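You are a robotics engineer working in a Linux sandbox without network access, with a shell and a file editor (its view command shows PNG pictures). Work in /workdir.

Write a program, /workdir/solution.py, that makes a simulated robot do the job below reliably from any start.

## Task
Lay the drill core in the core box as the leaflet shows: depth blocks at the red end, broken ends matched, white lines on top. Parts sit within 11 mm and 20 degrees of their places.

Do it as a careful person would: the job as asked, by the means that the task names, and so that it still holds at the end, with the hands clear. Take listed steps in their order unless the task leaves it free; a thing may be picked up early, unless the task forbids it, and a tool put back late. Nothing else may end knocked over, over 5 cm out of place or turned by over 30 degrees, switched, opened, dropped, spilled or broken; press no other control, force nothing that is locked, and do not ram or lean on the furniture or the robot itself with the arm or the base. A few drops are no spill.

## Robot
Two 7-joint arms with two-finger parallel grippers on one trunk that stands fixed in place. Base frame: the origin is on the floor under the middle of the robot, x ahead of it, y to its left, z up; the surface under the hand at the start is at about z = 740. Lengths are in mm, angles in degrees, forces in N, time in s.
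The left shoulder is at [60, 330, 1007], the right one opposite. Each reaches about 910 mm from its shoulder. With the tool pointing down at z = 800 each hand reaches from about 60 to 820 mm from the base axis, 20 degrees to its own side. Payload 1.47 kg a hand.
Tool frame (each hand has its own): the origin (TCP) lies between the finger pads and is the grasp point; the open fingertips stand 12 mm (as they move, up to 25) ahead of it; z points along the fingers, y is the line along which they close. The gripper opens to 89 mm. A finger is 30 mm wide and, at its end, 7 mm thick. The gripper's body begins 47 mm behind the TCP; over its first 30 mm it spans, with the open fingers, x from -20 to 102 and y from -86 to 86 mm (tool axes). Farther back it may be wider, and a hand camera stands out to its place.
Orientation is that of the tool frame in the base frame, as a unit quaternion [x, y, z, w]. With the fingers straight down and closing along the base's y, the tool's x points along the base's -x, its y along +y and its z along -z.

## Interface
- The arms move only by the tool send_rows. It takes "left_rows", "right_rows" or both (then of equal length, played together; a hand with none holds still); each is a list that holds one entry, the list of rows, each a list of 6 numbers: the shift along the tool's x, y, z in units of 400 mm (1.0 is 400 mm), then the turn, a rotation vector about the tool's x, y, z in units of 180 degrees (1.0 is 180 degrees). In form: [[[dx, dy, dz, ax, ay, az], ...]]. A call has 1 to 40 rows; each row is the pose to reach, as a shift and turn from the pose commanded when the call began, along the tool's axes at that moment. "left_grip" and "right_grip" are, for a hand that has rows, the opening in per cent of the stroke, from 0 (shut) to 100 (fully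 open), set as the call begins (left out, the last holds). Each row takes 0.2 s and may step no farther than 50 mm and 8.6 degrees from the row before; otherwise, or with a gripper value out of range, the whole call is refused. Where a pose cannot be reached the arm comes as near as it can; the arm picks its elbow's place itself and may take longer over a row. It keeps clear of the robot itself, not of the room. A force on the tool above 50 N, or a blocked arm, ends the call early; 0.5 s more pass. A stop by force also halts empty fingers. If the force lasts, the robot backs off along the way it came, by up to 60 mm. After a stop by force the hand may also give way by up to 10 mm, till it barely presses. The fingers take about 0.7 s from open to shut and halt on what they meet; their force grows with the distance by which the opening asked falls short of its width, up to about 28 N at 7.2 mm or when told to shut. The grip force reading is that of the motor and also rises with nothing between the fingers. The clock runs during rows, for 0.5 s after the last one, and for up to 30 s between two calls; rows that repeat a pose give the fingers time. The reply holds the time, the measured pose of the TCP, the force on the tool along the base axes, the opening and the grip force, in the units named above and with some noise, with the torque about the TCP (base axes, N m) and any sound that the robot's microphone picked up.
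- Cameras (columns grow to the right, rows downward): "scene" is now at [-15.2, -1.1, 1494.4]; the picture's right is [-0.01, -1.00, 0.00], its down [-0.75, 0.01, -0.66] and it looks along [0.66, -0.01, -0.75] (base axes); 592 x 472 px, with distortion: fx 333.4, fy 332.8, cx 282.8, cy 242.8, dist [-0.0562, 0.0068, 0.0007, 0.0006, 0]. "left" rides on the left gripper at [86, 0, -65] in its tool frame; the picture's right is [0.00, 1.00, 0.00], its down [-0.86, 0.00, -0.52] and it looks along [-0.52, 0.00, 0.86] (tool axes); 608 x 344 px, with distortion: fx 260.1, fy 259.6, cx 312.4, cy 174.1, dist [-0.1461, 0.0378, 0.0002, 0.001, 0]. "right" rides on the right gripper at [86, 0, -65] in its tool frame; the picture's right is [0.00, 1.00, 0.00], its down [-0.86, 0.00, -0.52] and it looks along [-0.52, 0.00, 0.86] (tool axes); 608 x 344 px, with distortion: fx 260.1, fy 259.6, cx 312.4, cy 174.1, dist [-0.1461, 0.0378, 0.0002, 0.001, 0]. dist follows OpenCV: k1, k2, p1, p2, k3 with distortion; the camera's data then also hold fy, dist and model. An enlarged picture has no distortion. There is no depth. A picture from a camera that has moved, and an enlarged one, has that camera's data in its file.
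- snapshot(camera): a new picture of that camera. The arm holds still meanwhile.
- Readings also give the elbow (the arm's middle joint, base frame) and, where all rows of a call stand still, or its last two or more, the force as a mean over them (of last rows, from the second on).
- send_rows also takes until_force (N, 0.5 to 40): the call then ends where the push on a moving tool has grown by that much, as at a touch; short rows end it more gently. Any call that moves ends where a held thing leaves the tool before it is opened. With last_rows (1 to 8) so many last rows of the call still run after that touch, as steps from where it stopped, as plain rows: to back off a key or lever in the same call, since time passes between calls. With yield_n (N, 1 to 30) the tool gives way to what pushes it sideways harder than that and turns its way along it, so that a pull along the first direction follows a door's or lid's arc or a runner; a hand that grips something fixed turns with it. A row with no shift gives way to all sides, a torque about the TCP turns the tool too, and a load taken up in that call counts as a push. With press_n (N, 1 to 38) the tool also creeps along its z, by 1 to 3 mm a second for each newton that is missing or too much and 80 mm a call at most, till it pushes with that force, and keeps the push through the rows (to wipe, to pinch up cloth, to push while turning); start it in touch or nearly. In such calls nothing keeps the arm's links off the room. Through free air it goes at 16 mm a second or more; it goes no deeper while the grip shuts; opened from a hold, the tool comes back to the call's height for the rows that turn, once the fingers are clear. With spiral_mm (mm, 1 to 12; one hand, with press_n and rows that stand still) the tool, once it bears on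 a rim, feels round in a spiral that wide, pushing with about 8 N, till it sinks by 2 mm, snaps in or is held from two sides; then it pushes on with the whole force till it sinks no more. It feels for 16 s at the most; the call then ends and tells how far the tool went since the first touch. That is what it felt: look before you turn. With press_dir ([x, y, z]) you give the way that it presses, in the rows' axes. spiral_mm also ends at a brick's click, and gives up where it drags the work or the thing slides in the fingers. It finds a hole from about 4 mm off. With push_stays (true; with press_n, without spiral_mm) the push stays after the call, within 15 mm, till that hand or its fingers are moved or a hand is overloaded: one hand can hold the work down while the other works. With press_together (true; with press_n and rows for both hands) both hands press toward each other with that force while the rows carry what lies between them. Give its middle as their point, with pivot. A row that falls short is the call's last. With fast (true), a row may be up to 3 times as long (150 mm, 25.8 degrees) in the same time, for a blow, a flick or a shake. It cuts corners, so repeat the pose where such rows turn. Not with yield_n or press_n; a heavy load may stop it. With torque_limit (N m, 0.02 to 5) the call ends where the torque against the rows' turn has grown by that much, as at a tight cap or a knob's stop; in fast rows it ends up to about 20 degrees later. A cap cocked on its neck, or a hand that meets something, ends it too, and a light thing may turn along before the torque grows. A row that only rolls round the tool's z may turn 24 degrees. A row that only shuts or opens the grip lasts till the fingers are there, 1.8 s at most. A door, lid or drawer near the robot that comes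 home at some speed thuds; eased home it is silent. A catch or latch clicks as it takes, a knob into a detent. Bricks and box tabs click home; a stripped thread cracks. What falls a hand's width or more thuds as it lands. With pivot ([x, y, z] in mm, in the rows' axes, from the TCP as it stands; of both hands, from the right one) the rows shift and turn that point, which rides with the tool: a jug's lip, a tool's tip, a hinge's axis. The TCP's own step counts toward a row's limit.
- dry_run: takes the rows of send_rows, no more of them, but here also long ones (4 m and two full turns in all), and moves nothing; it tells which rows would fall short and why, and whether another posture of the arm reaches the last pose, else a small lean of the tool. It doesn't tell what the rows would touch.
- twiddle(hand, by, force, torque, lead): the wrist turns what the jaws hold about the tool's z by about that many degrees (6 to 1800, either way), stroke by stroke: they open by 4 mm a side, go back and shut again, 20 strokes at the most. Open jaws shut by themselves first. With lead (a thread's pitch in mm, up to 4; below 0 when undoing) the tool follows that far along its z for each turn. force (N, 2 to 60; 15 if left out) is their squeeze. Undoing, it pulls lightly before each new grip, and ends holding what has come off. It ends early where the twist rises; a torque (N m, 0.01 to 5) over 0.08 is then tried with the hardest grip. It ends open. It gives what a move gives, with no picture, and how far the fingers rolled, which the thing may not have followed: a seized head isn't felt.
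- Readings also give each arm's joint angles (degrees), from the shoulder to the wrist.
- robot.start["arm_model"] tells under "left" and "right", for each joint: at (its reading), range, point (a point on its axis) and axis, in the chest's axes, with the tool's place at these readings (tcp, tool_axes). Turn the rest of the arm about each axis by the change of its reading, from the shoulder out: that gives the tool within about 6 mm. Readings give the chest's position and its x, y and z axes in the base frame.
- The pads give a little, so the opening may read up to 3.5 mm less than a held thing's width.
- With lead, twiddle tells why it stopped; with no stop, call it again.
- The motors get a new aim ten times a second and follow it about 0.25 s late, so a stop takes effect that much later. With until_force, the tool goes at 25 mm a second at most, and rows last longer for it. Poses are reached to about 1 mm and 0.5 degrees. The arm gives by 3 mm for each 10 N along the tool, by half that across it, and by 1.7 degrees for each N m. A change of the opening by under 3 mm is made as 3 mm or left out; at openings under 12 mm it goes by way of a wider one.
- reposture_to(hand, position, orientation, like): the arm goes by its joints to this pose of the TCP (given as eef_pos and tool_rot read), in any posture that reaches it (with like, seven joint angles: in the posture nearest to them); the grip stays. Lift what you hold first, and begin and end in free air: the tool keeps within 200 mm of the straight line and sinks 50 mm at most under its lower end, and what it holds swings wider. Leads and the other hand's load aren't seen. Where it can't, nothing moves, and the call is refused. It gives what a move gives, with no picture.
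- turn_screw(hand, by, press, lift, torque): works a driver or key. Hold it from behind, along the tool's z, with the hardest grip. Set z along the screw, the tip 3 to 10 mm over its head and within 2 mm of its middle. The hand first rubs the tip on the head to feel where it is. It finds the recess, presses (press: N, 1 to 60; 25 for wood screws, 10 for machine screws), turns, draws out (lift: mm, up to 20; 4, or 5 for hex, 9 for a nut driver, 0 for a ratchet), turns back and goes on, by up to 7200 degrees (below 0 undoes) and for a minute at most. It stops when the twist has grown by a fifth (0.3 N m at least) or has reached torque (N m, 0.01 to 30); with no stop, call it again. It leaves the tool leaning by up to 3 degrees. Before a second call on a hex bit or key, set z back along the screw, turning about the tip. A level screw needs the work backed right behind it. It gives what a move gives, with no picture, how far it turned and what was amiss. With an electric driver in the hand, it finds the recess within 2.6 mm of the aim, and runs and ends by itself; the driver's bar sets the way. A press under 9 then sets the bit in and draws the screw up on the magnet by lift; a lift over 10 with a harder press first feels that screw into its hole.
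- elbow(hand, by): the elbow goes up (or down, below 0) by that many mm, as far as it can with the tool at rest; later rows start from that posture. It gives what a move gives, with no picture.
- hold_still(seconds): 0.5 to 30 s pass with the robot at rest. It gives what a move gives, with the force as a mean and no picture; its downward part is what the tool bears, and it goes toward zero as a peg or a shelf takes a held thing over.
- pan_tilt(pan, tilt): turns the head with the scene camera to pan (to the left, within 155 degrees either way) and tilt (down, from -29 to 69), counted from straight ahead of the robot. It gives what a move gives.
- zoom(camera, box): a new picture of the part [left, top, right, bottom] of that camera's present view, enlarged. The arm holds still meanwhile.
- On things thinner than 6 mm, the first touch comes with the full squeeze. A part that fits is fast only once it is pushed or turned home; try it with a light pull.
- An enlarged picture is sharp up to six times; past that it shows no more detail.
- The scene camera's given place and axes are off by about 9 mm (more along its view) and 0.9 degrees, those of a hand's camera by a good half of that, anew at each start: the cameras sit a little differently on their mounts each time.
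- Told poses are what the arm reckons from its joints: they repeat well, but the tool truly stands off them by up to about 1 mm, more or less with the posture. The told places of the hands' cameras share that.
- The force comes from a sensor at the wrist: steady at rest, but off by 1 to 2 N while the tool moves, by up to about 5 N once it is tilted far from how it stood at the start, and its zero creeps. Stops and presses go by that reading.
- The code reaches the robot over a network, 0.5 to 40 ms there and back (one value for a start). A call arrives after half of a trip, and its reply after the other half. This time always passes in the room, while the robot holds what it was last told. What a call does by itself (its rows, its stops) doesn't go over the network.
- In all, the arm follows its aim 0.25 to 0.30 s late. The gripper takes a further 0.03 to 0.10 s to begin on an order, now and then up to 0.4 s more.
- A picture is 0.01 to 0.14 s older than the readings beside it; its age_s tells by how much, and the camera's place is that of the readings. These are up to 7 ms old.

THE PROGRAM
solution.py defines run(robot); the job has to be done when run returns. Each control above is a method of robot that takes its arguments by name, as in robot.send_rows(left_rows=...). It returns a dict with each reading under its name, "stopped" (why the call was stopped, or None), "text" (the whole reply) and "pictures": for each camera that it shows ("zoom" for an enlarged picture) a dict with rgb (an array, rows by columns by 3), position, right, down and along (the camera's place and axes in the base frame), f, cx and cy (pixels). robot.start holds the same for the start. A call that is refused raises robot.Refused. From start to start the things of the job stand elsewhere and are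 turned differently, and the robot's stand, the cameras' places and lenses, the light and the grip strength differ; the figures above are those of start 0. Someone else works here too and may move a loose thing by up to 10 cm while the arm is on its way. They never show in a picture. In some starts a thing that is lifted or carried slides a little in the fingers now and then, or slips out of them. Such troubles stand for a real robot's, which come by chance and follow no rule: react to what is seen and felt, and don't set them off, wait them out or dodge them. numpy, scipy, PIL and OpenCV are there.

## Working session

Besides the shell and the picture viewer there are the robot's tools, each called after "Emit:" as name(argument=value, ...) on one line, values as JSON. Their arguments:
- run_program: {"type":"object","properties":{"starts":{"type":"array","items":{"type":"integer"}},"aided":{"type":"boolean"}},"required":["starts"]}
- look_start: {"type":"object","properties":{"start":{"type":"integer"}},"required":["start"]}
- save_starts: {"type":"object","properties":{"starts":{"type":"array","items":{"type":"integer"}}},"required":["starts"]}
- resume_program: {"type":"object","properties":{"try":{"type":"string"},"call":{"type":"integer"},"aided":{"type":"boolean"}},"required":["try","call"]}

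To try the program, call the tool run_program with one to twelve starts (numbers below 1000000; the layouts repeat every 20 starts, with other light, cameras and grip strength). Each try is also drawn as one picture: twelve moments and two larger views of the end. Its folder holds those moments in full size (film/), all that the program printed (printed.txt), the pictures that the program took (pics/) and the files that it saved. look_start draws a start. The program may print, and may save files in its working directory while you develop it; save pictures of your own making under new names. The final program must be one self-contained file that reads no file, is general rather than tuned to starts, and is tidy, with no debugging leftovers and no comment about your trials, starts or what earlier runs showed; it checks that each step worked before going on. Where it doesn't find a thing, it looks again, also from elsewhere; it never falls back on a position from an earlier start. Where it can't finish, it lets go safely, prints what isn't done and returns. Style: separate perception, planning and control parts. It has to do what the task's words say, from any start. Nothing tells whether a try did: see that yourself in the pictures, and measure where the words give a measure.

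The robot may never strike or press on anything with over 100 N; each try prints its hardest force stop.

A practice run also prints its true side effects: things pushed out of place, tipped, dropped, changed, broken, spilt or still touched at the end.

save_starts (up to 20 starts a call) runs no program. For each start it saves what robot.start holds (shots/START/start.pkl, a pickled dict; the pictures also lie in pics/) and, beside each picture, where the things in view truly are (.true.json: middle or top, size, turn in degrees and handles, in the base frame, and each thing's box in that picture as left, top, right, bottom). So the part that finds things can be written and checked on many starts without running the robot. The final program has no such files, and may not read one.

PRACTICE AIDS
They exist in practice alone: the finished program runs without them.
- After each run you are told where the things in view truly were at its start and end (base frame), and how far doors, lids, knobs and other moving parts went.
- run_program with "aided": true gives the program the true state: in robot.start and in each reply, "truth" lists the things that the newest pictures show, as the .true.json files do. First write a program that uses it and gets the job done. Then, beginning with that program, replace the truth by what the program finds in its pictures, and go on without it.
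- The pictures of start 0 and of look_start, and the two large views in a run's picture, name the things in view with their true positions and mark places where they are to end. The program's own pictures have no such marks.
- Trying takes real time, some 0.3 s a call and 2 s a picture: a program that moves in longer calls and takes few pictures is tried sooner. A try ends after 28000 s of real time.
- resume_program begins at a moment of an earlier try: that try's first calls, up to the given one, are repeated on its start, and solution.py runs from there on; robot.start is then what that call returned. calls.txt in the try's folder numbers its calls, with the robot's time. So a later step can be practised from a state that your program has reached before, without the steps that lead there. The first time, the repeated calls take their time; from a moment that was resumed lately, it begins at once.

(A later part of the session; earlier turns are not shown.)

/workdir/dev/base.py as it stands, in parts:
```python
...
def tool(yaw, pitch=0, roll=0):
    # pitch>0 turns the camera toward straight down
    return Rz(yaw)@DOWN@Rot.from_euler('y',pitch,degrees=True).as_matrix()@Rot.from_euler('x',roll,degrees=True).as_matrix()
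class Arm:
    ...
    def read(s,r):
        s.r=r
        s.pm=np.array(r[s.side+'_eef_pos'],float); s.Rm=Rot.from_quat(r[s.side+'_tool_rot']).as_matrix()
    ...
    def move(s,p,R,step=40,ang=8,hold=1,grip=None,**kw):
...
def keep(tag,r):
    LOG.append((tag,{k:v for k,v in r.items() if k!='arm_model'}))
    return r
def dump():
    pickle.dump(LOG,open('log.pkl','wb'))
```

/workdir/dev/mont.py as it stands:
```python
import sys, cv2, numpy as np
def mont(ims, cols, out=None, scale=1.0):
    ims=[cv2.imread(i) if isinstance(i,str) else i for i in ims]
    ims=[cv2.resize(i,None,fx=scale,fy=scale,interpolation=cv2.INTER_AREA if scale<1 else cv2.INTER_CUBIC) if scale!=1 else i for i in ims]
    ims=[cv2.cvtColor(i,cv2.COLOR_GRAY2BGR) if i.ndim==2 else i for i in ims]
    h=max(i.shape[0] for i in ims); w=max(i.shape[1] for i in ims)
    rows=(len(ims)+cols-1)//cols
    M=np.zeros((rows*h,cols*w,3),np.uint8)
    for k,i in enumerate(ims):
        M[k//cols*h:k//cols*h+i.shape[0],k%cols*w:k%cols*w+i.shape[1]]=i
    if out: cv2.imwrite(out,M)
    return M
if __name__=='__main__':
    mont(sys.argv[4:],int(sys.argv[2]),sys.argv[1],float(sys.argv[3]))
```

View /workdir/v/a.png

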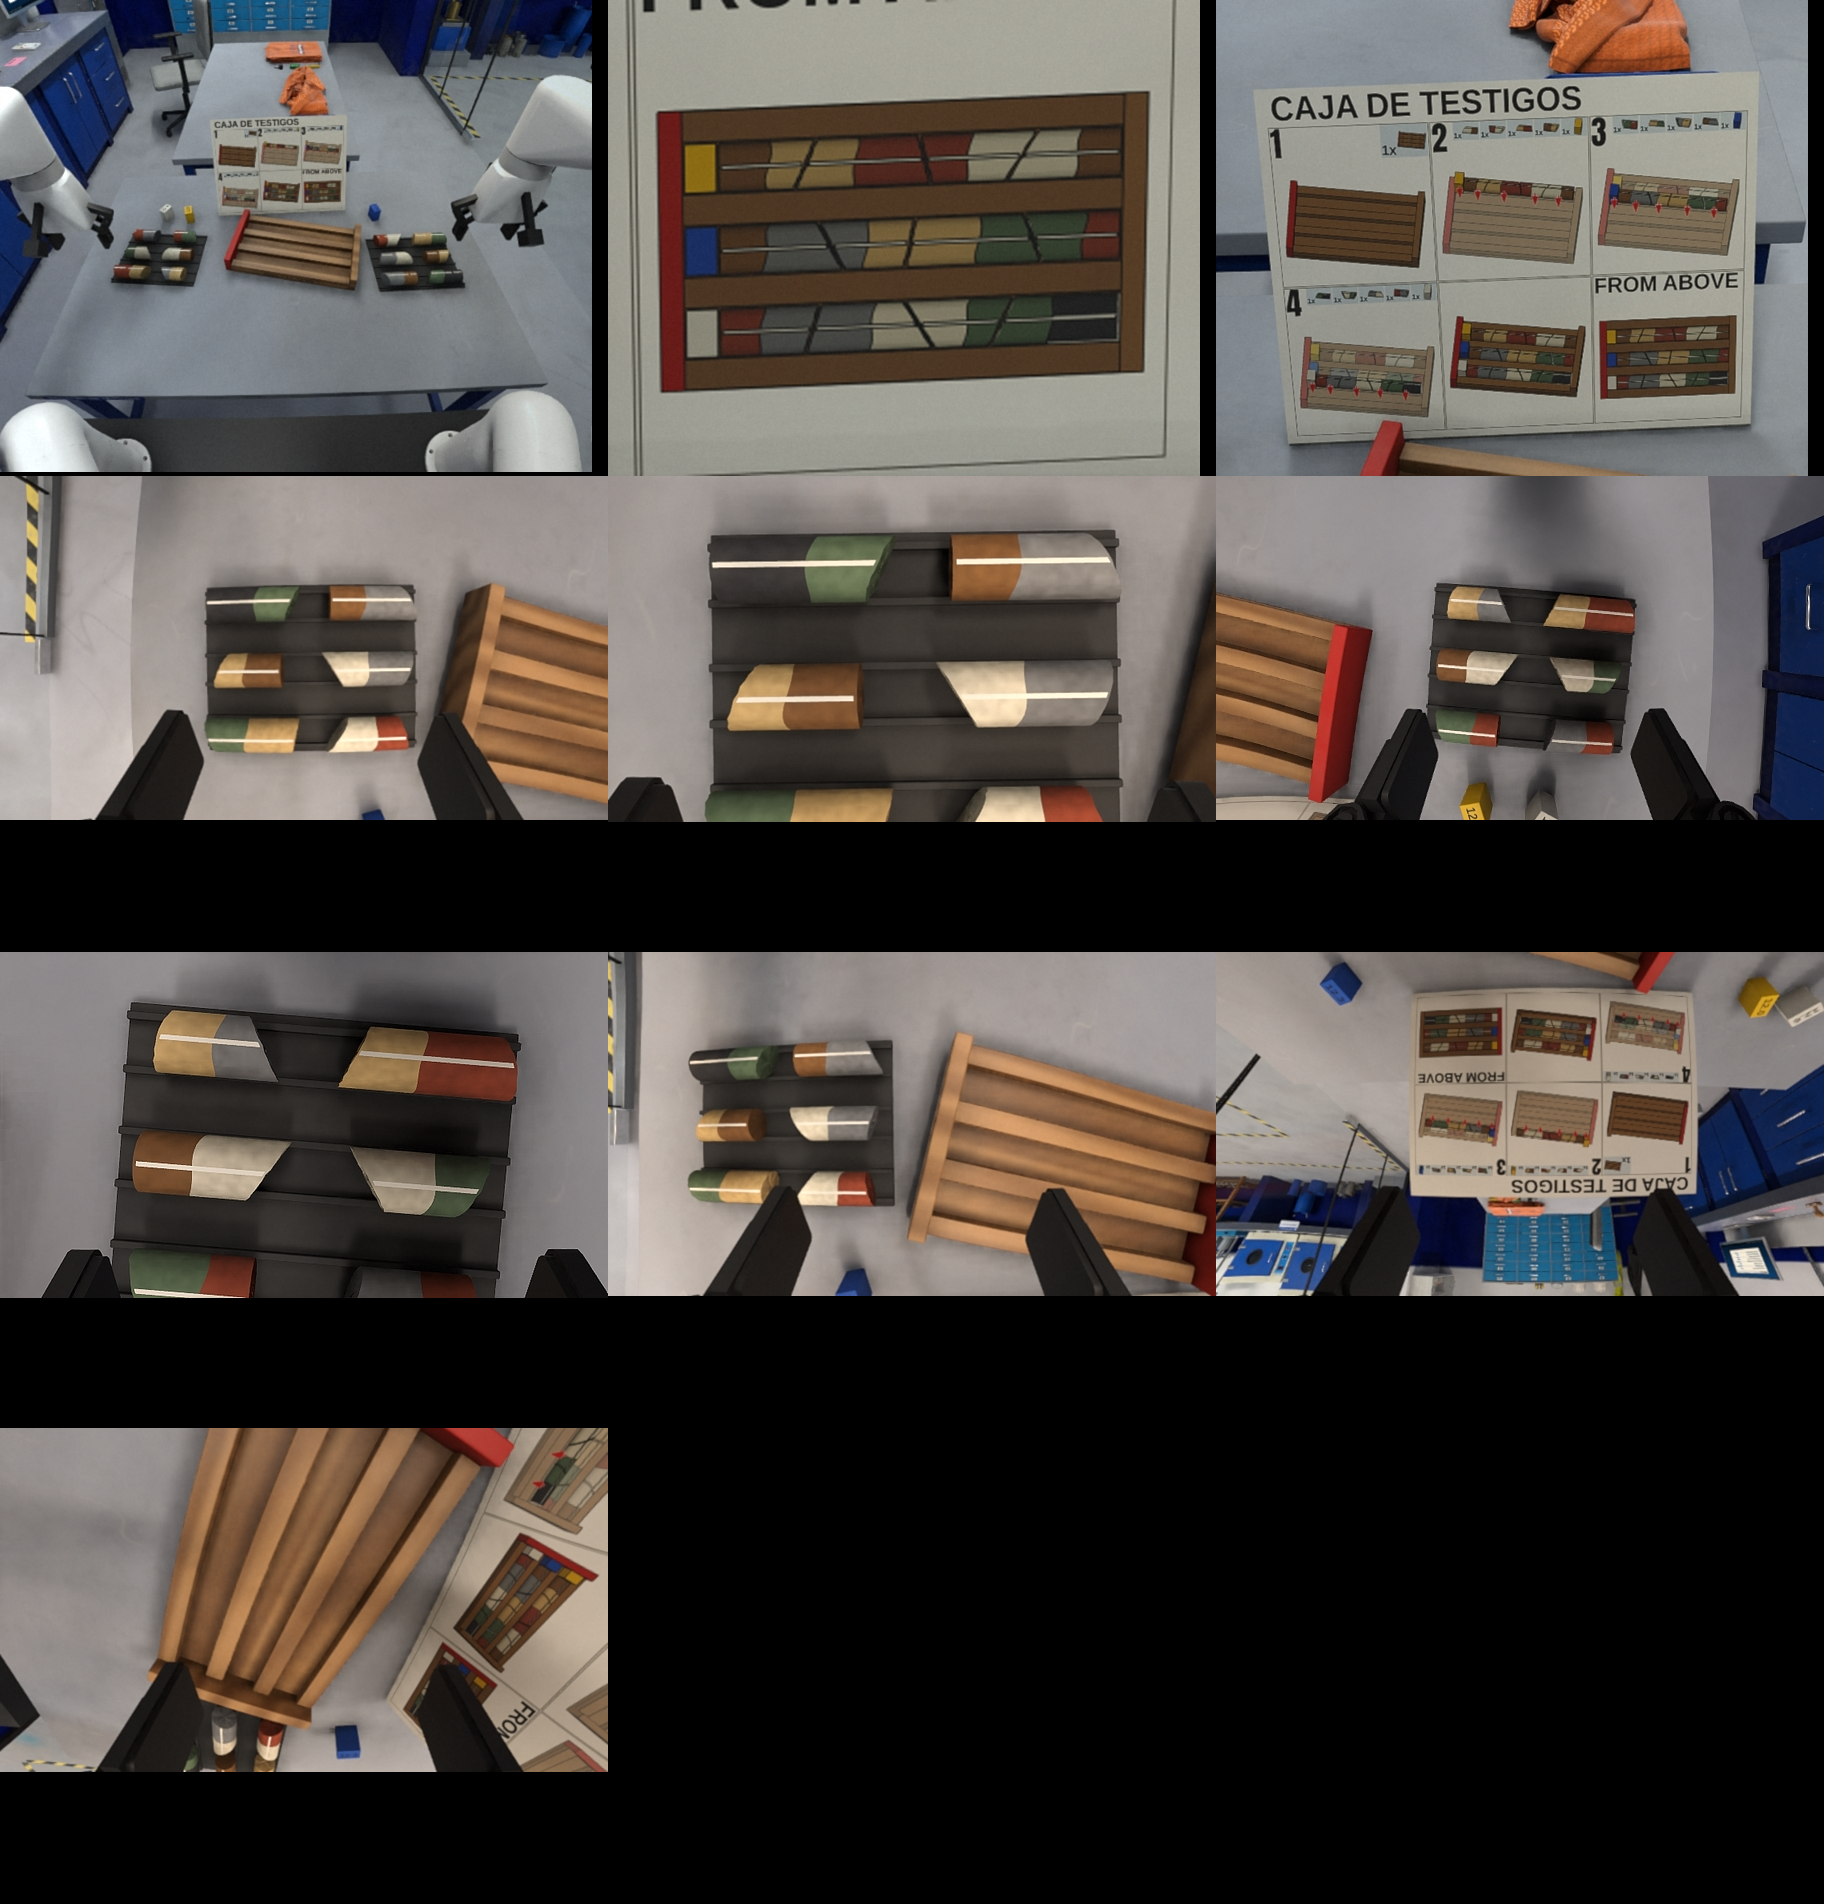

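```bash
cd /workdir; cat > dev/kin.py <<'EOF'
import numpy as np, pickle
from scipy.spatial.transform import Rotation as Rot
from scipy.optimize import least_squares
class Kin:
    def __init__(s,start,side):
        m=start['arm_model'][side]; C=np.array(start['chest axes']).T; c=np.array(start['chest position'])
        s.q0=np.array(m['at']); s.rng=np.array(m['range'])
        s.pt=np.array(m['point'])@C.T+c; s.ax=np.array(m['axis'])@C.T; s.ax/=np.linalg.norm(s.ax,axis=1)[:,None]
        s.p=C@np.array(m['tcp'])+c; s.R=Rot.from_matrix(C@np.array(m['tool_axes']).T).as_matrix()
    def fk(s,q,full=False):
        Rs=Rot.from_rotvec(s.ax*np.radians(np.array(q)-s.q0)[:,None]).as_matrix()
        R=np.eye(3); t=np.zeros(3); P=[];A=[]
        for i in range(7):
            P.append(R@s.pt[i]+t); A.append(R@s.ax[i])
            t=t+R@(s.pt[i]-Rs[i]@s.pt[i]); R=R@Rs[i]
        if full: return R@s.p+t,R@s.R,np.array(P),np.array(A)
        return R@s.p+t,R@s.R
EOF
python3 - <<'EOF'
import sys; sys.path.insert(0,'dev')
from kin import *
np.set_printoptions(precision=1,suppress=True,linewidth=150)
s=pickle.load(open('shots/0/start.pkl','rb'))
for side in ('left','right'):
    K=Kin(s,side)
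    p,R,P,A=K.fk(np.zeros(7),True); print(side,p,R.round(2)); print(np.c_[P,A])
log=pickle.load(open('runs/003_start0/log.pkl','rb'))
print(log[0][1].keys())
K=Kin(s,'right'); print(K.fk([175.3, -70.7, -90.6, 58.7, -73.2, 99.2, -46.7])[0], [635.7, -5.0, 935.6])
print(K.fk([176.5, -67.0, -119.9, 25.2, -42.0, 128.1, -156.6])[0], [609.0, -226.9, 949.2])
for i in range(20):
    s=pickle.load(open(f'shots/{i}/start.pkl','rb')); print(i,s['left_joint angles'],s['right_joint angles'],s['left_tool_rot'],s['right_tool_rot'])
EOF
```

```text
left [ -40.9  329.9 1889.2] [[-1. -0. -0.]
 [ 0. -1. -0.]
 [-0. -0.  1.]]
[[  60.1  329.9 1006.9    0.     0.    -1. ]
 [  60.1  329.9 1006.9    0.     1.     0. ]
 [  60.1  329.9 1299.9    0.    -0.    -1. ]
 [ 112.5  329.8 1299.9    0.     1.     0. ]
 [  35.   329.9 1642.4    0.    -0.    -1. ]
 [  35.   329.9 1642.4    0.     1.     0. ]
 [ -40.9  329.9 1739.4    0.     0.    -1. ]]
right [ -41.  -330.2 1889.1] [[-1. -0. -0.]
 [ 0. -1. -0.]
 [-0. -0.  1.]]
[[  59.9 -330.1 1006.9    0.     0.     1. ]
 [  59.9 -330.1 1006.9    0.     1.     0. ]
 [  59.9 -330.1 1299.9    0.    -0.     1. ]
 [ 112.4 -330.1 1299.9    0.     1.     0. ]
 [  35.  -330.2 1642.4    0.    -0.     1. ]
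 [  35.  -330.2 1642.4    0.     1.     0. ]
 [ -41.  -330.2 1739.3   -0.    -0.     1. ]]
dict_keys(['stopped', 'text', 'taken', 'truth', 'pictures'])
[635.6  -5.2 934.9] [635.7, -5.0, 935.6]
[ 608.9 -226.4  949. ] [609.0, -226.9, 949.2]
0 [61.4, -25.8, -23.0, 119.4, -9.9, 84.7, -138.6] [75.6, -41.2, -41.2, 120.1, -25.8, 92.9, -139.1] [0.001, 1.0, 0.0, 0.0] [0.001, 1.0, 0.0, 0.001]
1 [60.8, -21.4, -21.8, 118.3, -7.9, 81.8, -138.5] [-84.1, 33.8, 102.8, 108.9, -33.0, 81.2, -153.0] [0.0, 1.0, 0.0, 0.0] [0.001, 1.0, 0.003, -0.001]
2 [61.2, -24.3, -22.5, 118.1, -9.1, 84.7, -138.6] [80.4, -32.6, -47.4, 122.7, -23.7, 81.5, -138.3] [0.0, 1.0, 0.001, 0.0] [0.0, 1.0, 0.0, 0.001]
3 [38.6, -17.4, -15.1, 126.0, -4.7, 70.9, -154.3] [91.4, -39.3, -63.6, 123.4, -35.3, 78.8, -138.1] [0.0, 1.0, 0.0, 0.0] [0.001, 1.0, 0.001, 0.001]
4 [40.1, -7.9, -12.0, 122.3, -1.8, 65.6, -151.1] [78.4, -34.1, -43.9, 117.6, -22.9, 88.5, -139.5] [0.001, 1.0, 0.001, -0.001] [0.0, 1.0, 0.0, 0.0]
5 [31.6, -6.2, -2.8, 119.0, -0.4, 67.3, -151.1] [82.5, -24.2, -51.4, 125.1, -19.8, 71.6, -139.8] [0.002, 1.0, 0.001, 0.0] [0.0, 1.0, 0.0, 0.0]
6 [39.8, -9.7, -12.7, 123.1, -2.3, 66.4, -151.8] [88.2, -45.2, -49.8, 115.3, -33.2, 96.5, -135.8] [0.0, 1.0, 0.0, 0.0] [0.001, 1.0, -0.001, 0.001]
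7 [39.3, -15.3, -14.5, 122.6, -3.9, 72.4, -153.4] [79.8, -32.1, -45.6, 118.2, -22.4, 85.9, -139.2] [-0.001, 1.0, 0.0, -0.001] [0.001, 1.0, 0.0, -0.001]
8 [27.3, -6.6, 1.8, 110.1, 0.2, 76.5, -150.9] [81.0, -30.9, -47.1, 119.7, -22.3, 83.0, -138.8] [0.0, 1.0, 0.0, 0.0] [0.0, 1.0, 0.0, 0.001]
9 [38.6, -18.8, -15.1, 121.4, -5.0, 76.9, -154.6] [81.8, -26.5, -49.8, 123.1, -20.6, 75.6, -139.5] [0.0, 1.0, 0.0, 0.0] [0.0, 1.0, 0.0, 0.0]
10 [-48.1, -15.4, 9.3, 114.1, 2.5, 81.0, 140.5] [81.5, -30.9, -48.0, 121.4, -22.8, 81.1, -138.5] [0.0, 1.0, 0.0, 0.0] [0.0, 1.0, 0.0, 0.001]
11 [45.9, -8.4, -17.2, 119.6, -2.7, 68.6, -150.2] [-67.6, 28.7, 87.8, 105.3, -29.7, 75.7, -152.0] [0.0, 1.0, 0.0, 0.0] [0.0, 1.0, -0.001, -0.001]
12 [32.7, -8.6, -17.4, 119.2, -2.7, 69.0, -163.5] [69.7, -21.0, -55.9, 118.2, -17.9, 74.7, -159.5] [0.0, 1.0, 0.0, 0.0] [0.0, 1.0, 0.0, 0.0]
13 [39.8, -14.9, -14.1, 119.0, -3.7, 75.5, -153.1] [89.1, -37.9, -61.4, 120.6, -33.0, 81.5, -140.6] [0.001, 1.0, 0.0, 0.0] [0.001, 1.0, 0.0, -0.001]
14 [97.5, -23.8, -71.9, 116.4, -23.8, 72.8, -145.5] [79.5, -34.1, -46.9, 123.9, -24.5, 81.6, -138.2] [0.001, 1.0, 0.001, 0.001] [0.0, 1.0, 0.0, 0.001]
15 [38.2, -18.8, -14.6, 117.4, -4.7, 80.9, -154.9] [82.5, -24.3, -50.7, 123.5, -19.5, 73.5, -139.8] [0.0, 1.0, 0.0, 0.0] [0.0, 1.0, 0.0, 0.001]
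16 [44.0, -17.7, -7.4, 116.9, -2.3, 80.7, -142.6] [79.0, -33.6, -48.3, 127.7, -25.2, 77.5, -138.3] [0.0, 1.0, 0.0, 0.0] [-0.001, 1.0, -0.001, 0.001]
17 [61.5, -28.5, -23.6, 121.6, -11.1, 84.9, -138.5] [101.7, -35.0, -85.5, 106.6, -35.7, 78.9, -155.0] [0.0, 1.0, 0.0, 0.0] [0.001, 1.0, 0.0, 0.0]
18 [60.8, -21.8, -21.8, 116.5, -8.0, 84.0, -138.7] [89.0, -45.8, -56.2, 123.3, -36.7, 87.2, -135.1] [0.0, 1.0, 0.0, 0.0] [0.0, 1.0, -0.001, 0.001]
19 [38.9, -16.2, -14.8, 124.2, -4.3, 71.7, -153.9] [76.3, -38.1, -43.9, 124.1, -25.5, 85.8, -138.8] [-0.001, 1.0, 0.0, -0.001] [0.0, 1.0, -0.001, 0.0]
```

```bash
cd /workdir; cat > dev/kin.py <<'EOF'
import numpy as np, pickle
from scipy.spatial.transform import Rotation as Rot
class Kin:
    def __init__(s,start,side):
        m=start['arm_model'][side]; C=np.array(start['chest axes']).T; c=np.array(start['chest position'])
        s.sign=1 if side=='left' else -1
        s.q0=np.array(m['at']); s.rng=np.array(m['range'])
        s.pt=np.array(m['point'])@C.T+c; s.ax=np.array(m['axis'])@C.T; s.ax/=np.linalg.norm(s.ax,axis=1)[:,None]
        s.p=C@np.array(m['tcp'])+c; s.R=Rot.from_matrix(C@np.array(m['tool_axes']).T).as_matrix()
    def fk(s,q,full=False):
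        Rs=Rot.from_rotvec(s.ax*np.radians(np.array(q)-s.q0)[:,None]).as_matrix()
        R=np.eye(3); t=np.zeros(3); P=[];A=[]
        for i in range(7):
            P.append(R@s.pt[i]+t); A.append(R@s.ax[i])
            t=t+R@(s.pt[i]-Rs[i]@s.pt[i]); R=R@Rs[i]
        if full: return R@s.p+t,R@s.R,np.array(P),np.array(A)
        return R@s.p+t,R@s.R
    def ik(s,p,R,j3=20):
        d=np.array(p)-s.pt[0]; az=np.degrees(np.arctan2(d[1],d[0]))
        q=np.array([-s.sign*az-j3,30,j3,90,0,80,0.])
        R0=s.fk(q)[1]; ax=s.fk(q,True)[3][6]
        q[6]=np.degrees(np.arctan2(np.cross(R0[:,0],R[:,0])@ax,R0[:,0]@R[:,0]))
        free=[0,1,3,4,5,6]
        for it in range(60):
            pp,RR,P,A=s.fk(q,True)
            e=np.r_[p-pp,300*Rot.from_matrix(R@RR.T).as_rotvec()]
            if np.linalg.norm(e)<0.1: break
            J=np.c_[np.cross(A,pp-P),300*A].T[:,free]
            dq=np.degrees(np.linalg.solve(J.T@J+100*np.eye(6),J.T@e)); dq*=min(1,15/abs(dq).max())
            q[free]+=dq; q[3]=max(q[3],25)
        q[6]=(q[6]+180)%360-180
        return q,np.linalg.norm(e)
EOF
cat >> dev/base.py <<'EOF'
def repo(A,K,p,R,j3=20):
    p=np.array(p,float)
    q,e=K.ik(p,R,j3)
    r=A.robot.reposture_to(hand=A.side,position=list(map(float,p)),orientation=list(map(float,Rot.from_matrix(R).as_quat())),like=list(map(float,q)))
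    A.read(r); A.p,A.R=p,R
    print(A.side,'repo',p.round(),'want',q.round(),round(e,1),'got',r[A.side+'_joint angles'],'err',(A.pm-p).round(1),'t',r['time_s'],r['stopped'])
    return r
def shot(A,tag,box=None):
    r=A.robot.snapshot(camera=A.side) if box is None else A.robot.zoom(camera=A.side,box=box)
    r=dict(r); r['tcp']=A.pm.copy(); r['R']=A.Rm.copy(); r['side']=A.side
    return keep(tag,r)
def aim(target,dist,R):
    return np.array(target,float)-dist*(R@np.array([-0.52,0,0.854]))-R@np.array([86,0,-65.])
EOF
cat dev/kin.py dev/base.py > solution.py; cat >> solution.py <<'EOF'
def run(robot):
    L,R=Arm(robot,'left'),Arm(robot,'right')
    KL,KR=Kin(robot.start,'left'),Kin(robot.start,'right')
    r=repo(L,KL,[480,400,1000],tool(90)); print(r['text'])
    repo(R,KR,[480,-400,1000],tool(-90))
    for A,K,sg in ((R,KR,-1),(L,KL,1)):
        # touch the table
        for g in (100,60,40,27,0):
            A.move([380,sg*200,790],tool(sg*90),grip=g,hold=5)
            r=A.move([380,sg*200,740],tool(sg*90),step=3,hold=0,until_force=3)
            A.p,A.R=A.pm.copy(),A.Rm.copy()
            print('TOUCH',g,A.pm,r[A.side+'_gripper_width'],r[A.side+'_wrist_force'])
            A.move([380,sg*200,790],tool(sg*90))
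            shot(A,f'fing{g}')
        A.move([400,sg*200,950],tool(sg*90),grip=100)
        for (yaw,pitch,roll,tg,d) in ((90,31,0,(600,-37+sg*60,765),270),(90,0,0,(600,-37+sg*160,765),250),(150,10,0,(560,-37+sg*60,765),270),(200,31,0,(590,-37+sg*60,765),270),(270,0,0,(600,-37,765),270),(270,0,-20*sg,(600,-37,765),220),(320,0,0,(600,-37,765),270)):
            T=tool(sg*yaw,pitch,roll)
            A.move(aim(tg,d,T),T,hold=2)
            shot(A,'box')
        T=tool(sg*200); A.move([450,sg*300,950],T)
        T=tool(sg*90); A.move([480,sg*400,1000],T)
    dump()
EOF
```

```text
(no output)
```

Emit:
run_program(starts=[0])

```text
start 0: the program ran to its end; ended at 116 s after 76 calls; force stops 0; side effects: none; picture: runs/004_start0/film.png
truly, at the start (base frame, mm): core box middle [618.0, -37.0, 765.0], turned -103.0 degrees; yellow depth block middle [767.0, 300.0, 763.0], turned -76.0 degrees; core piece middle [569.0, -442.0, 764.0], turned -89.0 degrees; core piece middle [539.0, 428.0, 764.0], turned 86.0 degrees; core piece middle [636.0, -317.0, 764.0], turned -89.0 degrees; core piece middle [600.0, 306.0, 764.0], turned -94.0 degrees; blue depth block middle [758.0, -298.0, 763.0], turned -75.0 degrees; core piece middle [496.0, -311.0, 764.0], turned 91.0 degrees; core piece middle [530.0, 308.0, 764.0], turned -94.0 degrees; core piece middle [639.0, -438.0, 764.0], turned -89.0 degrees; core piece middle [669.0, 292.0, 764.0], turned 86.0 degrees; white depth block middle [777.0, 376.0, 763.0], turned -122.0 degrees; core piece middle [679.0, 416.0, 764.0], turned -94.0 degrees; core piece middle [566.0, -317.0, 764.0], turned -89.0 degrees; core piece middle [609.0, 423.0, 764.0], turned 86.0 degrees; core piece middle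 [499.0, -436.0, 764.0], turned -89.0 degrees
truly, at the end (base frame, mm): core box middle [618.0, -37.0, 765.0], turned -103.0 degrees; yellow depth block middle [767.0, 300.0, 763.0], turned -76.0 degrees; core piece middle [569.0, -442.0, 764.0], turned -89.0 degrees; core piece middle [539.0, 428.0, 764.0], turned 86.0 degrees; core piece middle [636.0, -317.0, 764.0], turned -89.0 degrees; core piece middle [600.0, 306.0, 764.0], turned -94.0 degrees; blue depth block middle [758.0, -298.0, 763.0], turned -75.0 degrees; core piece middle [496.0, -311.0, 764.0], turned 91.0 degrees; core piece middle [530.0, 308.0, 764.0], turned -94.0 degrees; core piece middle [639.0, -438.0, 764.0], turned -89.0 degrees; core piece middle [669.0, 292.0, 764.0], turned 86.0 degrees; white depth block middle [777.0, 376.0, 763.0], turned -122.0 degrees; core piece middle [679.0, 416.0, 764.0], turned -94.0 degrees; core piece middle [566.0, -317.0, 764.0], turned -89.0 degrees; core piece middle [609.0, 423.0, 764.0], turned 86.0 degrees; core piece middle [499.0, -436.0, 764.0], turned -89.0 degrees
t_eef_pos: [380.2, 199.9, 764.3]
left_tool_rot: [0.71, -0.705, -0.001, 0.001]
left_wrist_force: [-0.1, 0.1, -0.1]
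left_moment: [-0.02, -0.02, 0.0]
left_gripper_width: 0.0
left_finger_force: 22.6
left_joint angles: [-16.3, 3.4, 37.4, 154.6, -5.2, 22.8, -63.7]
left_elbow: [126.1, 316.0, 1297.0]
right_eef_pos: [479.9, -399.4, 1000.0]
right_tool_rot: [0.708, 0.706, 0.002, 0.001]
right_wrist_force: [0.2, -0.1, -0.2]
right_moment: [0.02, 0.04, 0.0]
right_gripper_width: 88.8
right_finger_force: 0.1
right_joint angles: [21.7, -11.3, -28.9, 122.0, -5.8, 67.7, -94.5]
right_elbow: [57.9, -357.9, 1302.9]
left joints allow a turn about the tool's z of: [110.0, -240.0]
chest position: [-0.0, -0.1, 1006.9]
chest axes: [[1.0, 0.0, 0.0001], [0.0, 1.0, 0.0], [-0.0001, 0.0, 1.0]]
head pan, tilt: [-0.7, 48.6]
stopped in row 11 (left hand): the force on the tool changed by as much as was asked; the commanded pose now lies on the row's line, as far along as the tool got
TOUCH 0 [380.2 199.9 764.3] 0.0 [-0.1, 0.1, -0.1]
left to [380 200 790] err [-0.3  0.1  0. ] 0.08 t 91.0 None [-15.9, -3.3, 38.7, 154.4, 4.5, 28.3, -71.3] [] w 0.0 [-0.1, 0.0, -0.5]
left to [400 200 950] err [-0.4  0.9  0.2] 0.14 t 92.8 None [-11.7, -22.7, 29.8, 139.2, 12.7, 61.2, -80.1] [] w 88.8 [-0.1, -0.1, -0.3]
left to [600.  62. 935.] err [-0.6  0.1 -0. ] 0.18 t 95.1 None [-11.4, 23.9, 33.6, 102.1, 21.6, 49.1, -84.4] [] w 88.8 [-0.1, 0.0, -0.6]
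left to [600.  79. 914.] err [-1.3 -0.5  0.7] 0.34 t 96.9 None [7.9, 28.0, 21.4, 90.0, -11.1, 64.0, -58.3] [] w 88.8 [0.0, 0.1, -0.2]
left to [581.  11. 938.] err [-1.7 -0.3  0.2] 0.36 t 99.4 None [19.7, 21.5, 13.9, 97.4, -7.1, 51.7, 5.9] [] w 88.8 [-0.1, 0.1, -0.3]
left to [554.  10. 935.] err [-1.1 -0.3  1. ] 0.5 t 101.8 None [40.2, 14.9, 0.5, 110.1, -39.3, 45.6, 86.0] [] w 88.8 [-0.1, 0.1, -0.3]
left to [600.  17. 931.] err [-0.9 -0.7  0.2] 0.4 t 104.8 None [31.4, 31.9, -1.6, 79.1, 0.6, 68.9, 119.5] [] w 88.8 [-0.1, 0.0, -0.2]
left to [558.  -9. 880.] err [-1.4 -0.2  0.1] 0.38 t 106.3 None [43.8, 20.7, -7.3, 110.6, -17.1, 33.7, 139.9] [] w 88.8 [-0.1, 0.2, 0.0]
left to [558.  -2. 931.] err [-1.4 -0.1  0.3] 0.27 t 108.7 None [41.5, 26.6, -9.7, 87.8, 4.7, 66.0, 170.6] [] w 88.8 [-0.2, 0.0, -0.1]
left to [450 300 950] err [-0.2  0.5 -0.7] 0.46 t 112.5 None [23.8, -14.9, -18.3, 134.8, -5.5, 59.2, 28.6] [] w 88.8 [-0.3, -0.2, -0.1]
left to [ 480  400 1000] err [-0.2  0.2 -0.7] 0.36 t 116.0 None [34.1, -12.8, -40.3, 121.7, -8.8, 68.2, -92.4] [] w 88.8 [0.0, 0.0, -0.4]
```

```bash
cd /workdir; grep -E "^(left|right) (repo|hand)|^TOUCH" runs/004_start0/printed.txt; grep -E "^right to" runs/004_start0/printed.txt | tail -10; python3 - <<'EOF'
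import pickle,sys; sys.path.insert(0,'dev')
from mont import *
log=pickle.load(open('runs/004_start0/log.pkl','rb'))
ims=[list(r['pictures'].values())[0]['rgb'][:,:,::-1].copy() for t,r in log]
mont([ims[0],ims[2]]+ims[5:12],3,'v/a.png',0.8)
EOF
```

```text
left repo [ 480.  400. 1000.] want [ -31.  -10.   20.  122.    4.   68. -103.] 0.0 got [-28.4, -9.9, 17.8, 121.6, 3.3, 67.9, -102.2] err [ 0.7  0.  -0.2] t 2.5 None
right repo [ 480. -400. 1000.] want [ -31.  -10.   20.  122.    4.   68. -103.] 0.0 got [-28.7, -10.1, 17.9, 121.9, 3.4, 67.7, -102.1] err [-0.2 -0.5 -0.1] t 5.3 None
TOUCH 100 [ 380.2 -199.8  752.3] 88.8 [-1.0, -0.3, 2.0]
TOUCH 60 [ 379.9 -200.7  762.4] 52.8 [-0.8, -0.1, 1.5]
TOUCH 40 [ 380.3 -199.   764.5] 36.0 [-0.1, 0.0, 0.8]
TOUCH 27 [ 379.7 -200.4  765.2] 24.1 [-0.3, -0.4, 1.3]
TOUCH 0 [ 380.2 -200.   764.4] 0.0 [0.2, 0.3, 0.7]
TOUCH 100 [380.2 199.6 752.1] 88.8 [0.0, -0.2, -0.2]
TOUCH 60 [379.9 200.3 762.2] 53.2 [0.2, -0.2, 1.0]
TOUCH 40 [380.1 199.9 764.3] 36.0 [0.0, -0.1, 1.1]
TOUCH 27 [379.8 199.7 764.9] 24.1 [0.0, -0.1, 1.5]
TOUCH 0 [380.2 199.9 764.3] 0.0 [-0.1, 0.1, -0.1]
right to [ 400 -200  950] err [-0.2  0.4  0.1] 0.11 t 37.6 None [-11.9, -22.6, 30.3, 139.1, 12.6, 61.2, -79.7] [] w 88.8 [0.1, -0.3, -0.1]
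right to [ 600. -136.  935.] err [-0.2  0.7  0.2] 0.54 t 39.7 None [-15.9, 20.1, 29.3, 104.8, 25.5, 54.1, -93.5] [] w 88.8 [-0.2, 0.0, 0.2]
right to [ 600. -153.  914.] err [-0.7  0.7  0.4] 0.28 t 41.5 None [1.1, 22.5, 20.2, 97.9, -8.9, 61.1, -65.9] [] w 88.8 [-0.2, -0.3, -0.4]
right to [581. -85. 938.] err [-1.4  0.6 -0.3] 0.24 t 44.0 None [11.4, 15.0, 14.9, 106.5, -4.3, 49.1, -2.1] [] w 88.8 [0.0, -0.2, -0.2]
right to [554. -84. 935.] err [-0.8  0.7  0.7] 0.26 t 46.4 None [26.6, 7.0, 6.9, 121.0, -41.7, 39.8, 83.1] [] w 88.8 [0.1, -0.1, -0.2]
right to [600. -91. 931.] err [-0.3  0.6  0.1] 0.3 t 49.4 None [20.8, 24.9, 3.9, 89.9, -2.1, 65.2, 115.1] [] w 88.8 [-0.3, -0.2, 0.1]
right to [558. -65. 880.] err [-0.7  0.4  0.4] 0.16 t 50.9 None [30.2, 13.8, -0.2, 120.6, -20.5, 29.7, 136.6] [] w 88.8 [0.1, -0.4, -0.1]
right to [558. -72. 931.] err [-1.   0.6  0. ] 0.43 t 53.3 None [29.8, 19.0, -2.5, 98.6, 0.5, 62.4, 166.9] [] w 88.8 [0.0, -0.1, -0.1]
right to [ 450 -300  950] err [-0.5 -0.4  0. ] 0.04 t 57.0 None [16.1, -14.2, -11.1, 134.4, -3.2, 59.6, 27.0] [] w 88.8 [-0.1, -0.2, 0.0]
right to [ 480 -400 1000] err [0.  0.6 0. ] 0.26 t 60.6 None [21.7, -11.3, -28.9, 122.0, -5.8, 67.7, -94.6] [] w 88.8 [-0.1, 0.0, -0.4]
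```

View /workdir/v/a.png

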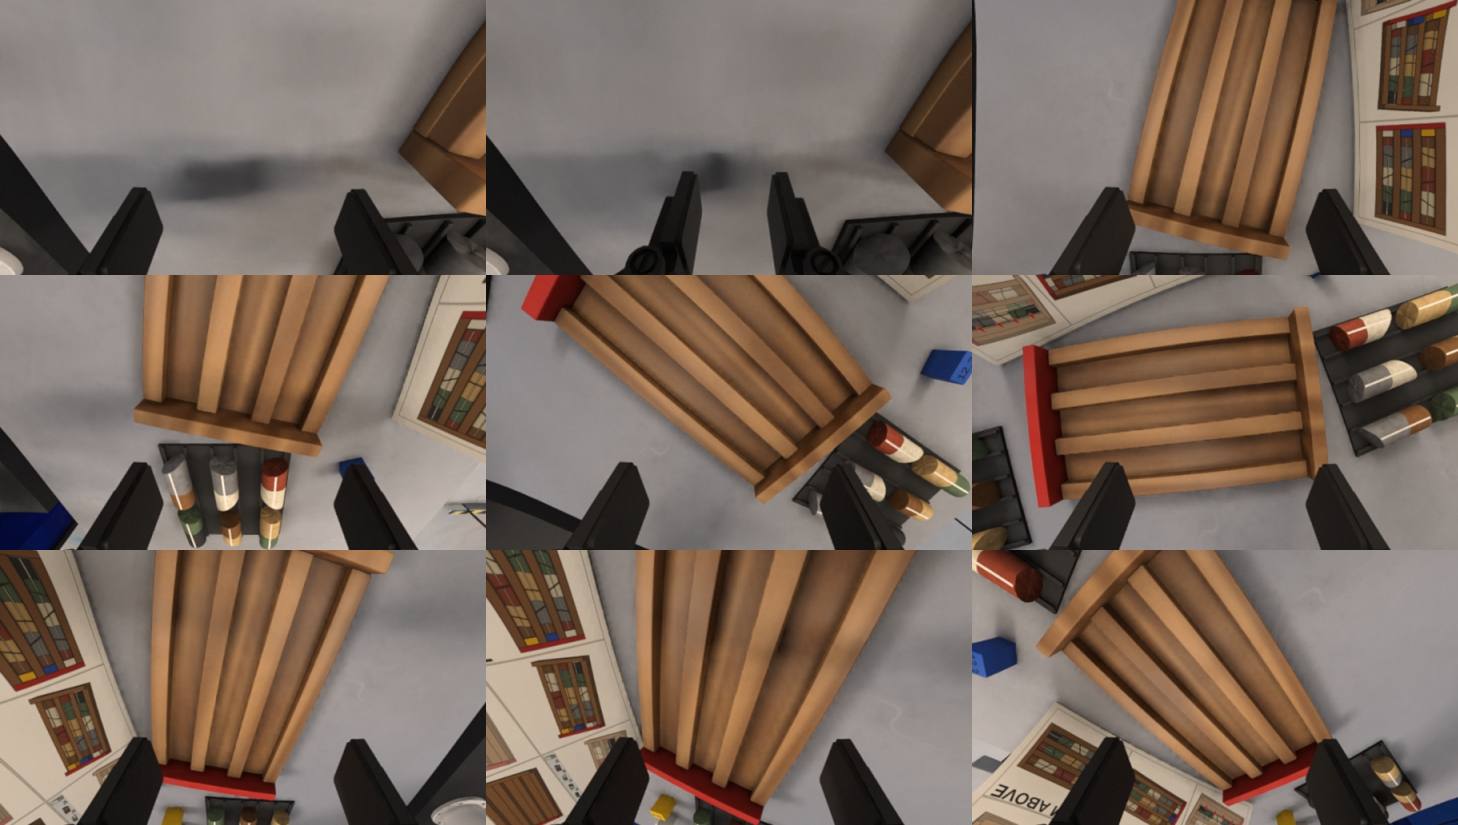

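```bash
cd /workdir; cat dev/kin.py dev/base.py > solution.py; cat >> solution.py <<'EOF'
def run(robot):
    L,R=Arm(robot,'left'),Arm(robot,'right')
    KL,KR=Kin(robot.start,'left'),Kin(robot.start,'right')
    repo(L,KL,[480,400,1000],tool(90))
    repo(R,KR,[480,-400,1000],tool(-90))
    keep('scene',robot.snapshot(camera='scene'))
    keep('above',robot.zoom(camera='scene',box=[300,175,345,208]))
    P=[t for t in robot.start['truth'] if t['name']=='core piece']
    for A,K,sg in ((R,KR,-1),(L,KL,1)):
        Q=[t for t in P if t['centre'][1]*sg>0]
        Q.sort(key=lambda t:(round(t['centre'][0]/70+(0.3 if sg>0 else 0)),t['centre'][1]))
        for (yaw,pitch) in ((90,0),(90,31),(180,-10),(270,0),(360,-10)):
            if yaw==360:
                A.move([450,sg*350,950],tool(sg*180)); A.move([450,sg*350,950],tool(sg*90)); A.move([450,sg*350,950],tool(sg*40))
                yaw=40
            for t in Q:
                T=tool(sg*yaw,pitch)
                A.move(aim(t['centre'],170,T),T,hold=2)
                shot(A,('piece',t,yaw,pitch),box=[187,104,437,244])
        T=tool(sg*90); A.move([480,sg*400,1000],T)
    dump()
EOF
```

```text
(no output)
```

Emit:
run_program(starts=[0], aided=true)

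```text
start 0: the program ran to its end; ended at 139 s after 132 calls; force stops 0; side effects: none; picture: runs/005_start0/film.png
truly, at the start (base frame, mm): core box middle [618.0, -37.0, 765.0], turned -103.0 degrees; yellow depth block middle [767.0, 300.0, 763.0], turned -76.0 degrees; core piece middle [569.0, -442.0, 764.0], turned -89.0 degrees; core piece middle [539.0, 428.0, 764.0], turned 86.0 degrees; core piece middle [636.0, -317.0, 764.0], turned -89.0 degrees; core piece middle [600.0, 306.0, 764.0], turned -94.0 degrees; blue depth block middle [758.0, -298.0, 763.0], turned -75.0 degrees; core piece middle [496.0, -311.0, 764.0], turned 91.0 degrees; core piece middle [530.0, 308.0, 764.0], turned -94.0 degrees; core piece middle [639.0, -438.0, 764.0], turned -89.0 degrees; core piece middle [669.0, 292.0, 764.0], turned 86.0 degrees; white depth block middle [777.0, 376.0, 763.0], turned -122.0 degrees; core piece middle [679.0, 416.0, 764.0], turned -94.0 degrees; core piece middle [566.0, -317.0, 764.0], turned -89.0 degrees; core piece middle [609.0, 423.0, 764.0], turned 86.0 degrees; core piece middle [499.0, -436.0, 764.0], turned -89.0 degrees
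truly, at the end (base frame, mm): core box middle [618.0, -37.0, 765.0], turned -103.0 degrees; yellow depth block middle [767.0, 300.0, 763.0], turned -76.0 degrees; core piece middle [569.0, -442.0, 764.0], turned -89.0 degrees; core piece middle [539.0, 428.0, 764.0], turned 86.0 degrees; core piece middle [636.0, -317.0, 764.0], turned -89.0 degrees; core piece middle [600.0, 306.0, 764.0], turned -94.0 degrees; blue depth block middle [758.0, -298.0, 763.0], turned -75.0 degrees; core piece middle [496.0, -311.0, 764.0], turned 91.0 degrees; core piece middle [530.0, 308.0, 764.0], turned -94.0 degrees; core piece middle [639.0, -438.0, 764.0], turned -89.0 degrees; core piece middle [669.0, 292.0, 764.0], turned 86.0 degrees; white depth block middle [777.0, 376.0, 763.0], turned -122.0 degrees; core piece middle [679.0, 416.0, 764.0], turned -94.0 degrees; core piece middle [566.0, -317.0, 764.0], turned -89.0 degrees; core piece middle [609.0, 423.0, 764.0], turned 86.0 degrees; core piece middle [499.0, -436.0, 764.0], turned -89.0 degrees
-10.7, 34.7, 2.4, 87.9, -3.1, 67.3, -7.0] [] w 88.8 [-0.2, -0.2, 0.0]
left to [685. 292. 843.] err [0.1 0.  0.5] 0.16 t 104.3 None [0.3, 47.1, 4.8, 67.1, -3.0, 75.9, 5.0] [] w 88.8 [-0.1, -0.1, -0.3]
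left to [695. 416. 843.] err [-0.3  0.   0.3] 0.16 t 106.1 None [-8.7, 51.1, 2.5, 60.1, -3.3, 78.8, -5.8] [] w 88.8 [-0.2, -0.2, -0.2]
left to [530. 310. 844.] err [ 0.  -0.6  0.1] 0.16 t 109.4 None [9.1, 10.0, -6.7, 126.6, 1.7, 43.4, 91.2] [] w 88.8 [-0.2, -0.1, -0.3]
left to [539. 430. 844.] err [ 0.2 -0.1 -0.4] 0.0 t 111.2 None [-0.3, 13.5, -11.9, 122.2, 4.0, 44.6, 75.3] [] w 88.8 [-0.2, 0.1, -0.2]
left to [600. 308. 844.] err [-0.3 -0.1  0. ] 0.16 t 112.9 None [8.9, 21.7, -7.2, 110.0, 3.6, 48.4, 89.8] [] w 88.8 [0.2, 0.2, -0.1]
left to [609. 425. 844.] err [-0.2  0.3 -0.2] 0.0 t 114.5 None [-0.6, 24.8, -10.4, 105.6, 5.7, 50.0, 76.3] [] w 88.8 [-0.1, 0.1, -0.2]
left to [669. 294. 844.] err [ 0.  -0.6  0. ] 0.16 t 116.4 None [9.3, 34.2, -7.4, 90.4, 5.0, 55.7, 90.3] [] w 88.8 [-0.2, -0.1, -0.3]
left to [679. 418. 844.] err [0.4 0.4 0.4] 0.16 t 118.2 None [-1.0, 37.5, -9.4, 85.2, 6.8, 57.9, 77.9] [] w 88.8 [-0.1, 0.1, -0.1]
left to [450 350 950] err [-0.1  0.5 -0.7] 0.34 t 121.3 None [-1.0, -13.8, -1.7, 134.4, -0.7, 59.6, -2.5] [] w 88.8 [-0.3, -0.1, -0.6]
left to [450 350 950] err [ 0.1  0.4 -0.3] 0.3 t 124.5 None [8.7, -14.1, -11.0, 134.3, -3.2, 59.7, -90.2] [] w 88.8 [0.2, 0.1, -0.3]
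left to [450 350 950] err [ 0.1  0.2 -0.5] 0.26 t 126.6 None [14.4, -14.5, -16.2, 134.4, -4.8, 59.7, -138.8] [] w 88.8 [-0.2, 0.0, -0.1]
left to [518. 298. 843.] err [-0.3 -0.5 -0.1] 0.22 t 128.4 None [17.6, 5.0, -11.4, 135.8, -11.7, 33.0, -124.1] [] w 88.8 [0.1, 0.1, 0.2]
left to [527. 418. 843.] err [-0.   0.2 -0. ] 0.2 t 130.1 None [7.3, 7.1, -16.6, 134.0, -6.3, 30.8, -143.6] [] w 88.8 [0.0, 0.0, -0.1]
left to [588. 296. 843.] err [-0.2  0.3 -0.2] 0.22 t 131.9 None [15.6, 16.5, -10.2, 120.5, -7.4, 36.7, -128.2] [] w 88.8 [-0.3, 0.3, -0.2]
left to [597. 413. 843.] err [-0.   0.2  0.1] 0.2 t 133.5 None [3.9, 18.2, -11.6, 118.6, -3.4, 35.4, -144.1] [] w 88.8 [-0.4, -0.3, 0.2]
left to [657. 282. 843.] err [ 0.1 -0.2 -0.3] 0.22 t 135.2 None [15.1, 28.2, -9.6, 102.7, -4.3, 42.7, -129.9] [] w 88.8 [-0.1, 0.2, -0.2]
left to [667. 406. 843.] err [ 0.1  0.2 -0.7] 0.2 t 137.0 None [2.6, 29.7, -9.3, 100.9, -1.8, 41.7, -143.8] [] w 88.8 [0.0, 0.2, 0.0]
left to [ 480  400 1000] err [-0.4  0.  -0.2] 0.08 t 139.1 None [5.4, -9.9, -13.9, 121.8, -2.5, 67.7, -97.4] [] w 88.8 [-0.3, 0.3, -0.1]
```

```bash
cd /workdir; python3 - <<'EOF'
import pickle,sys; sys.path.insert(0,'dev')
from mont import *
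log=pickle.load(open('runs/005_start0/log.pkl','rb'))
ims=[list(r['pictures'].values())[0]['rgb'][:,:,::-1].copy() for t,r in log[2:]]
o=[ims[k*6+j] for j in range(6) for k in (0,1,2,3)]
mont(o,4,'v/a.png',0.7)
EOF
```

```text
(no output)
```

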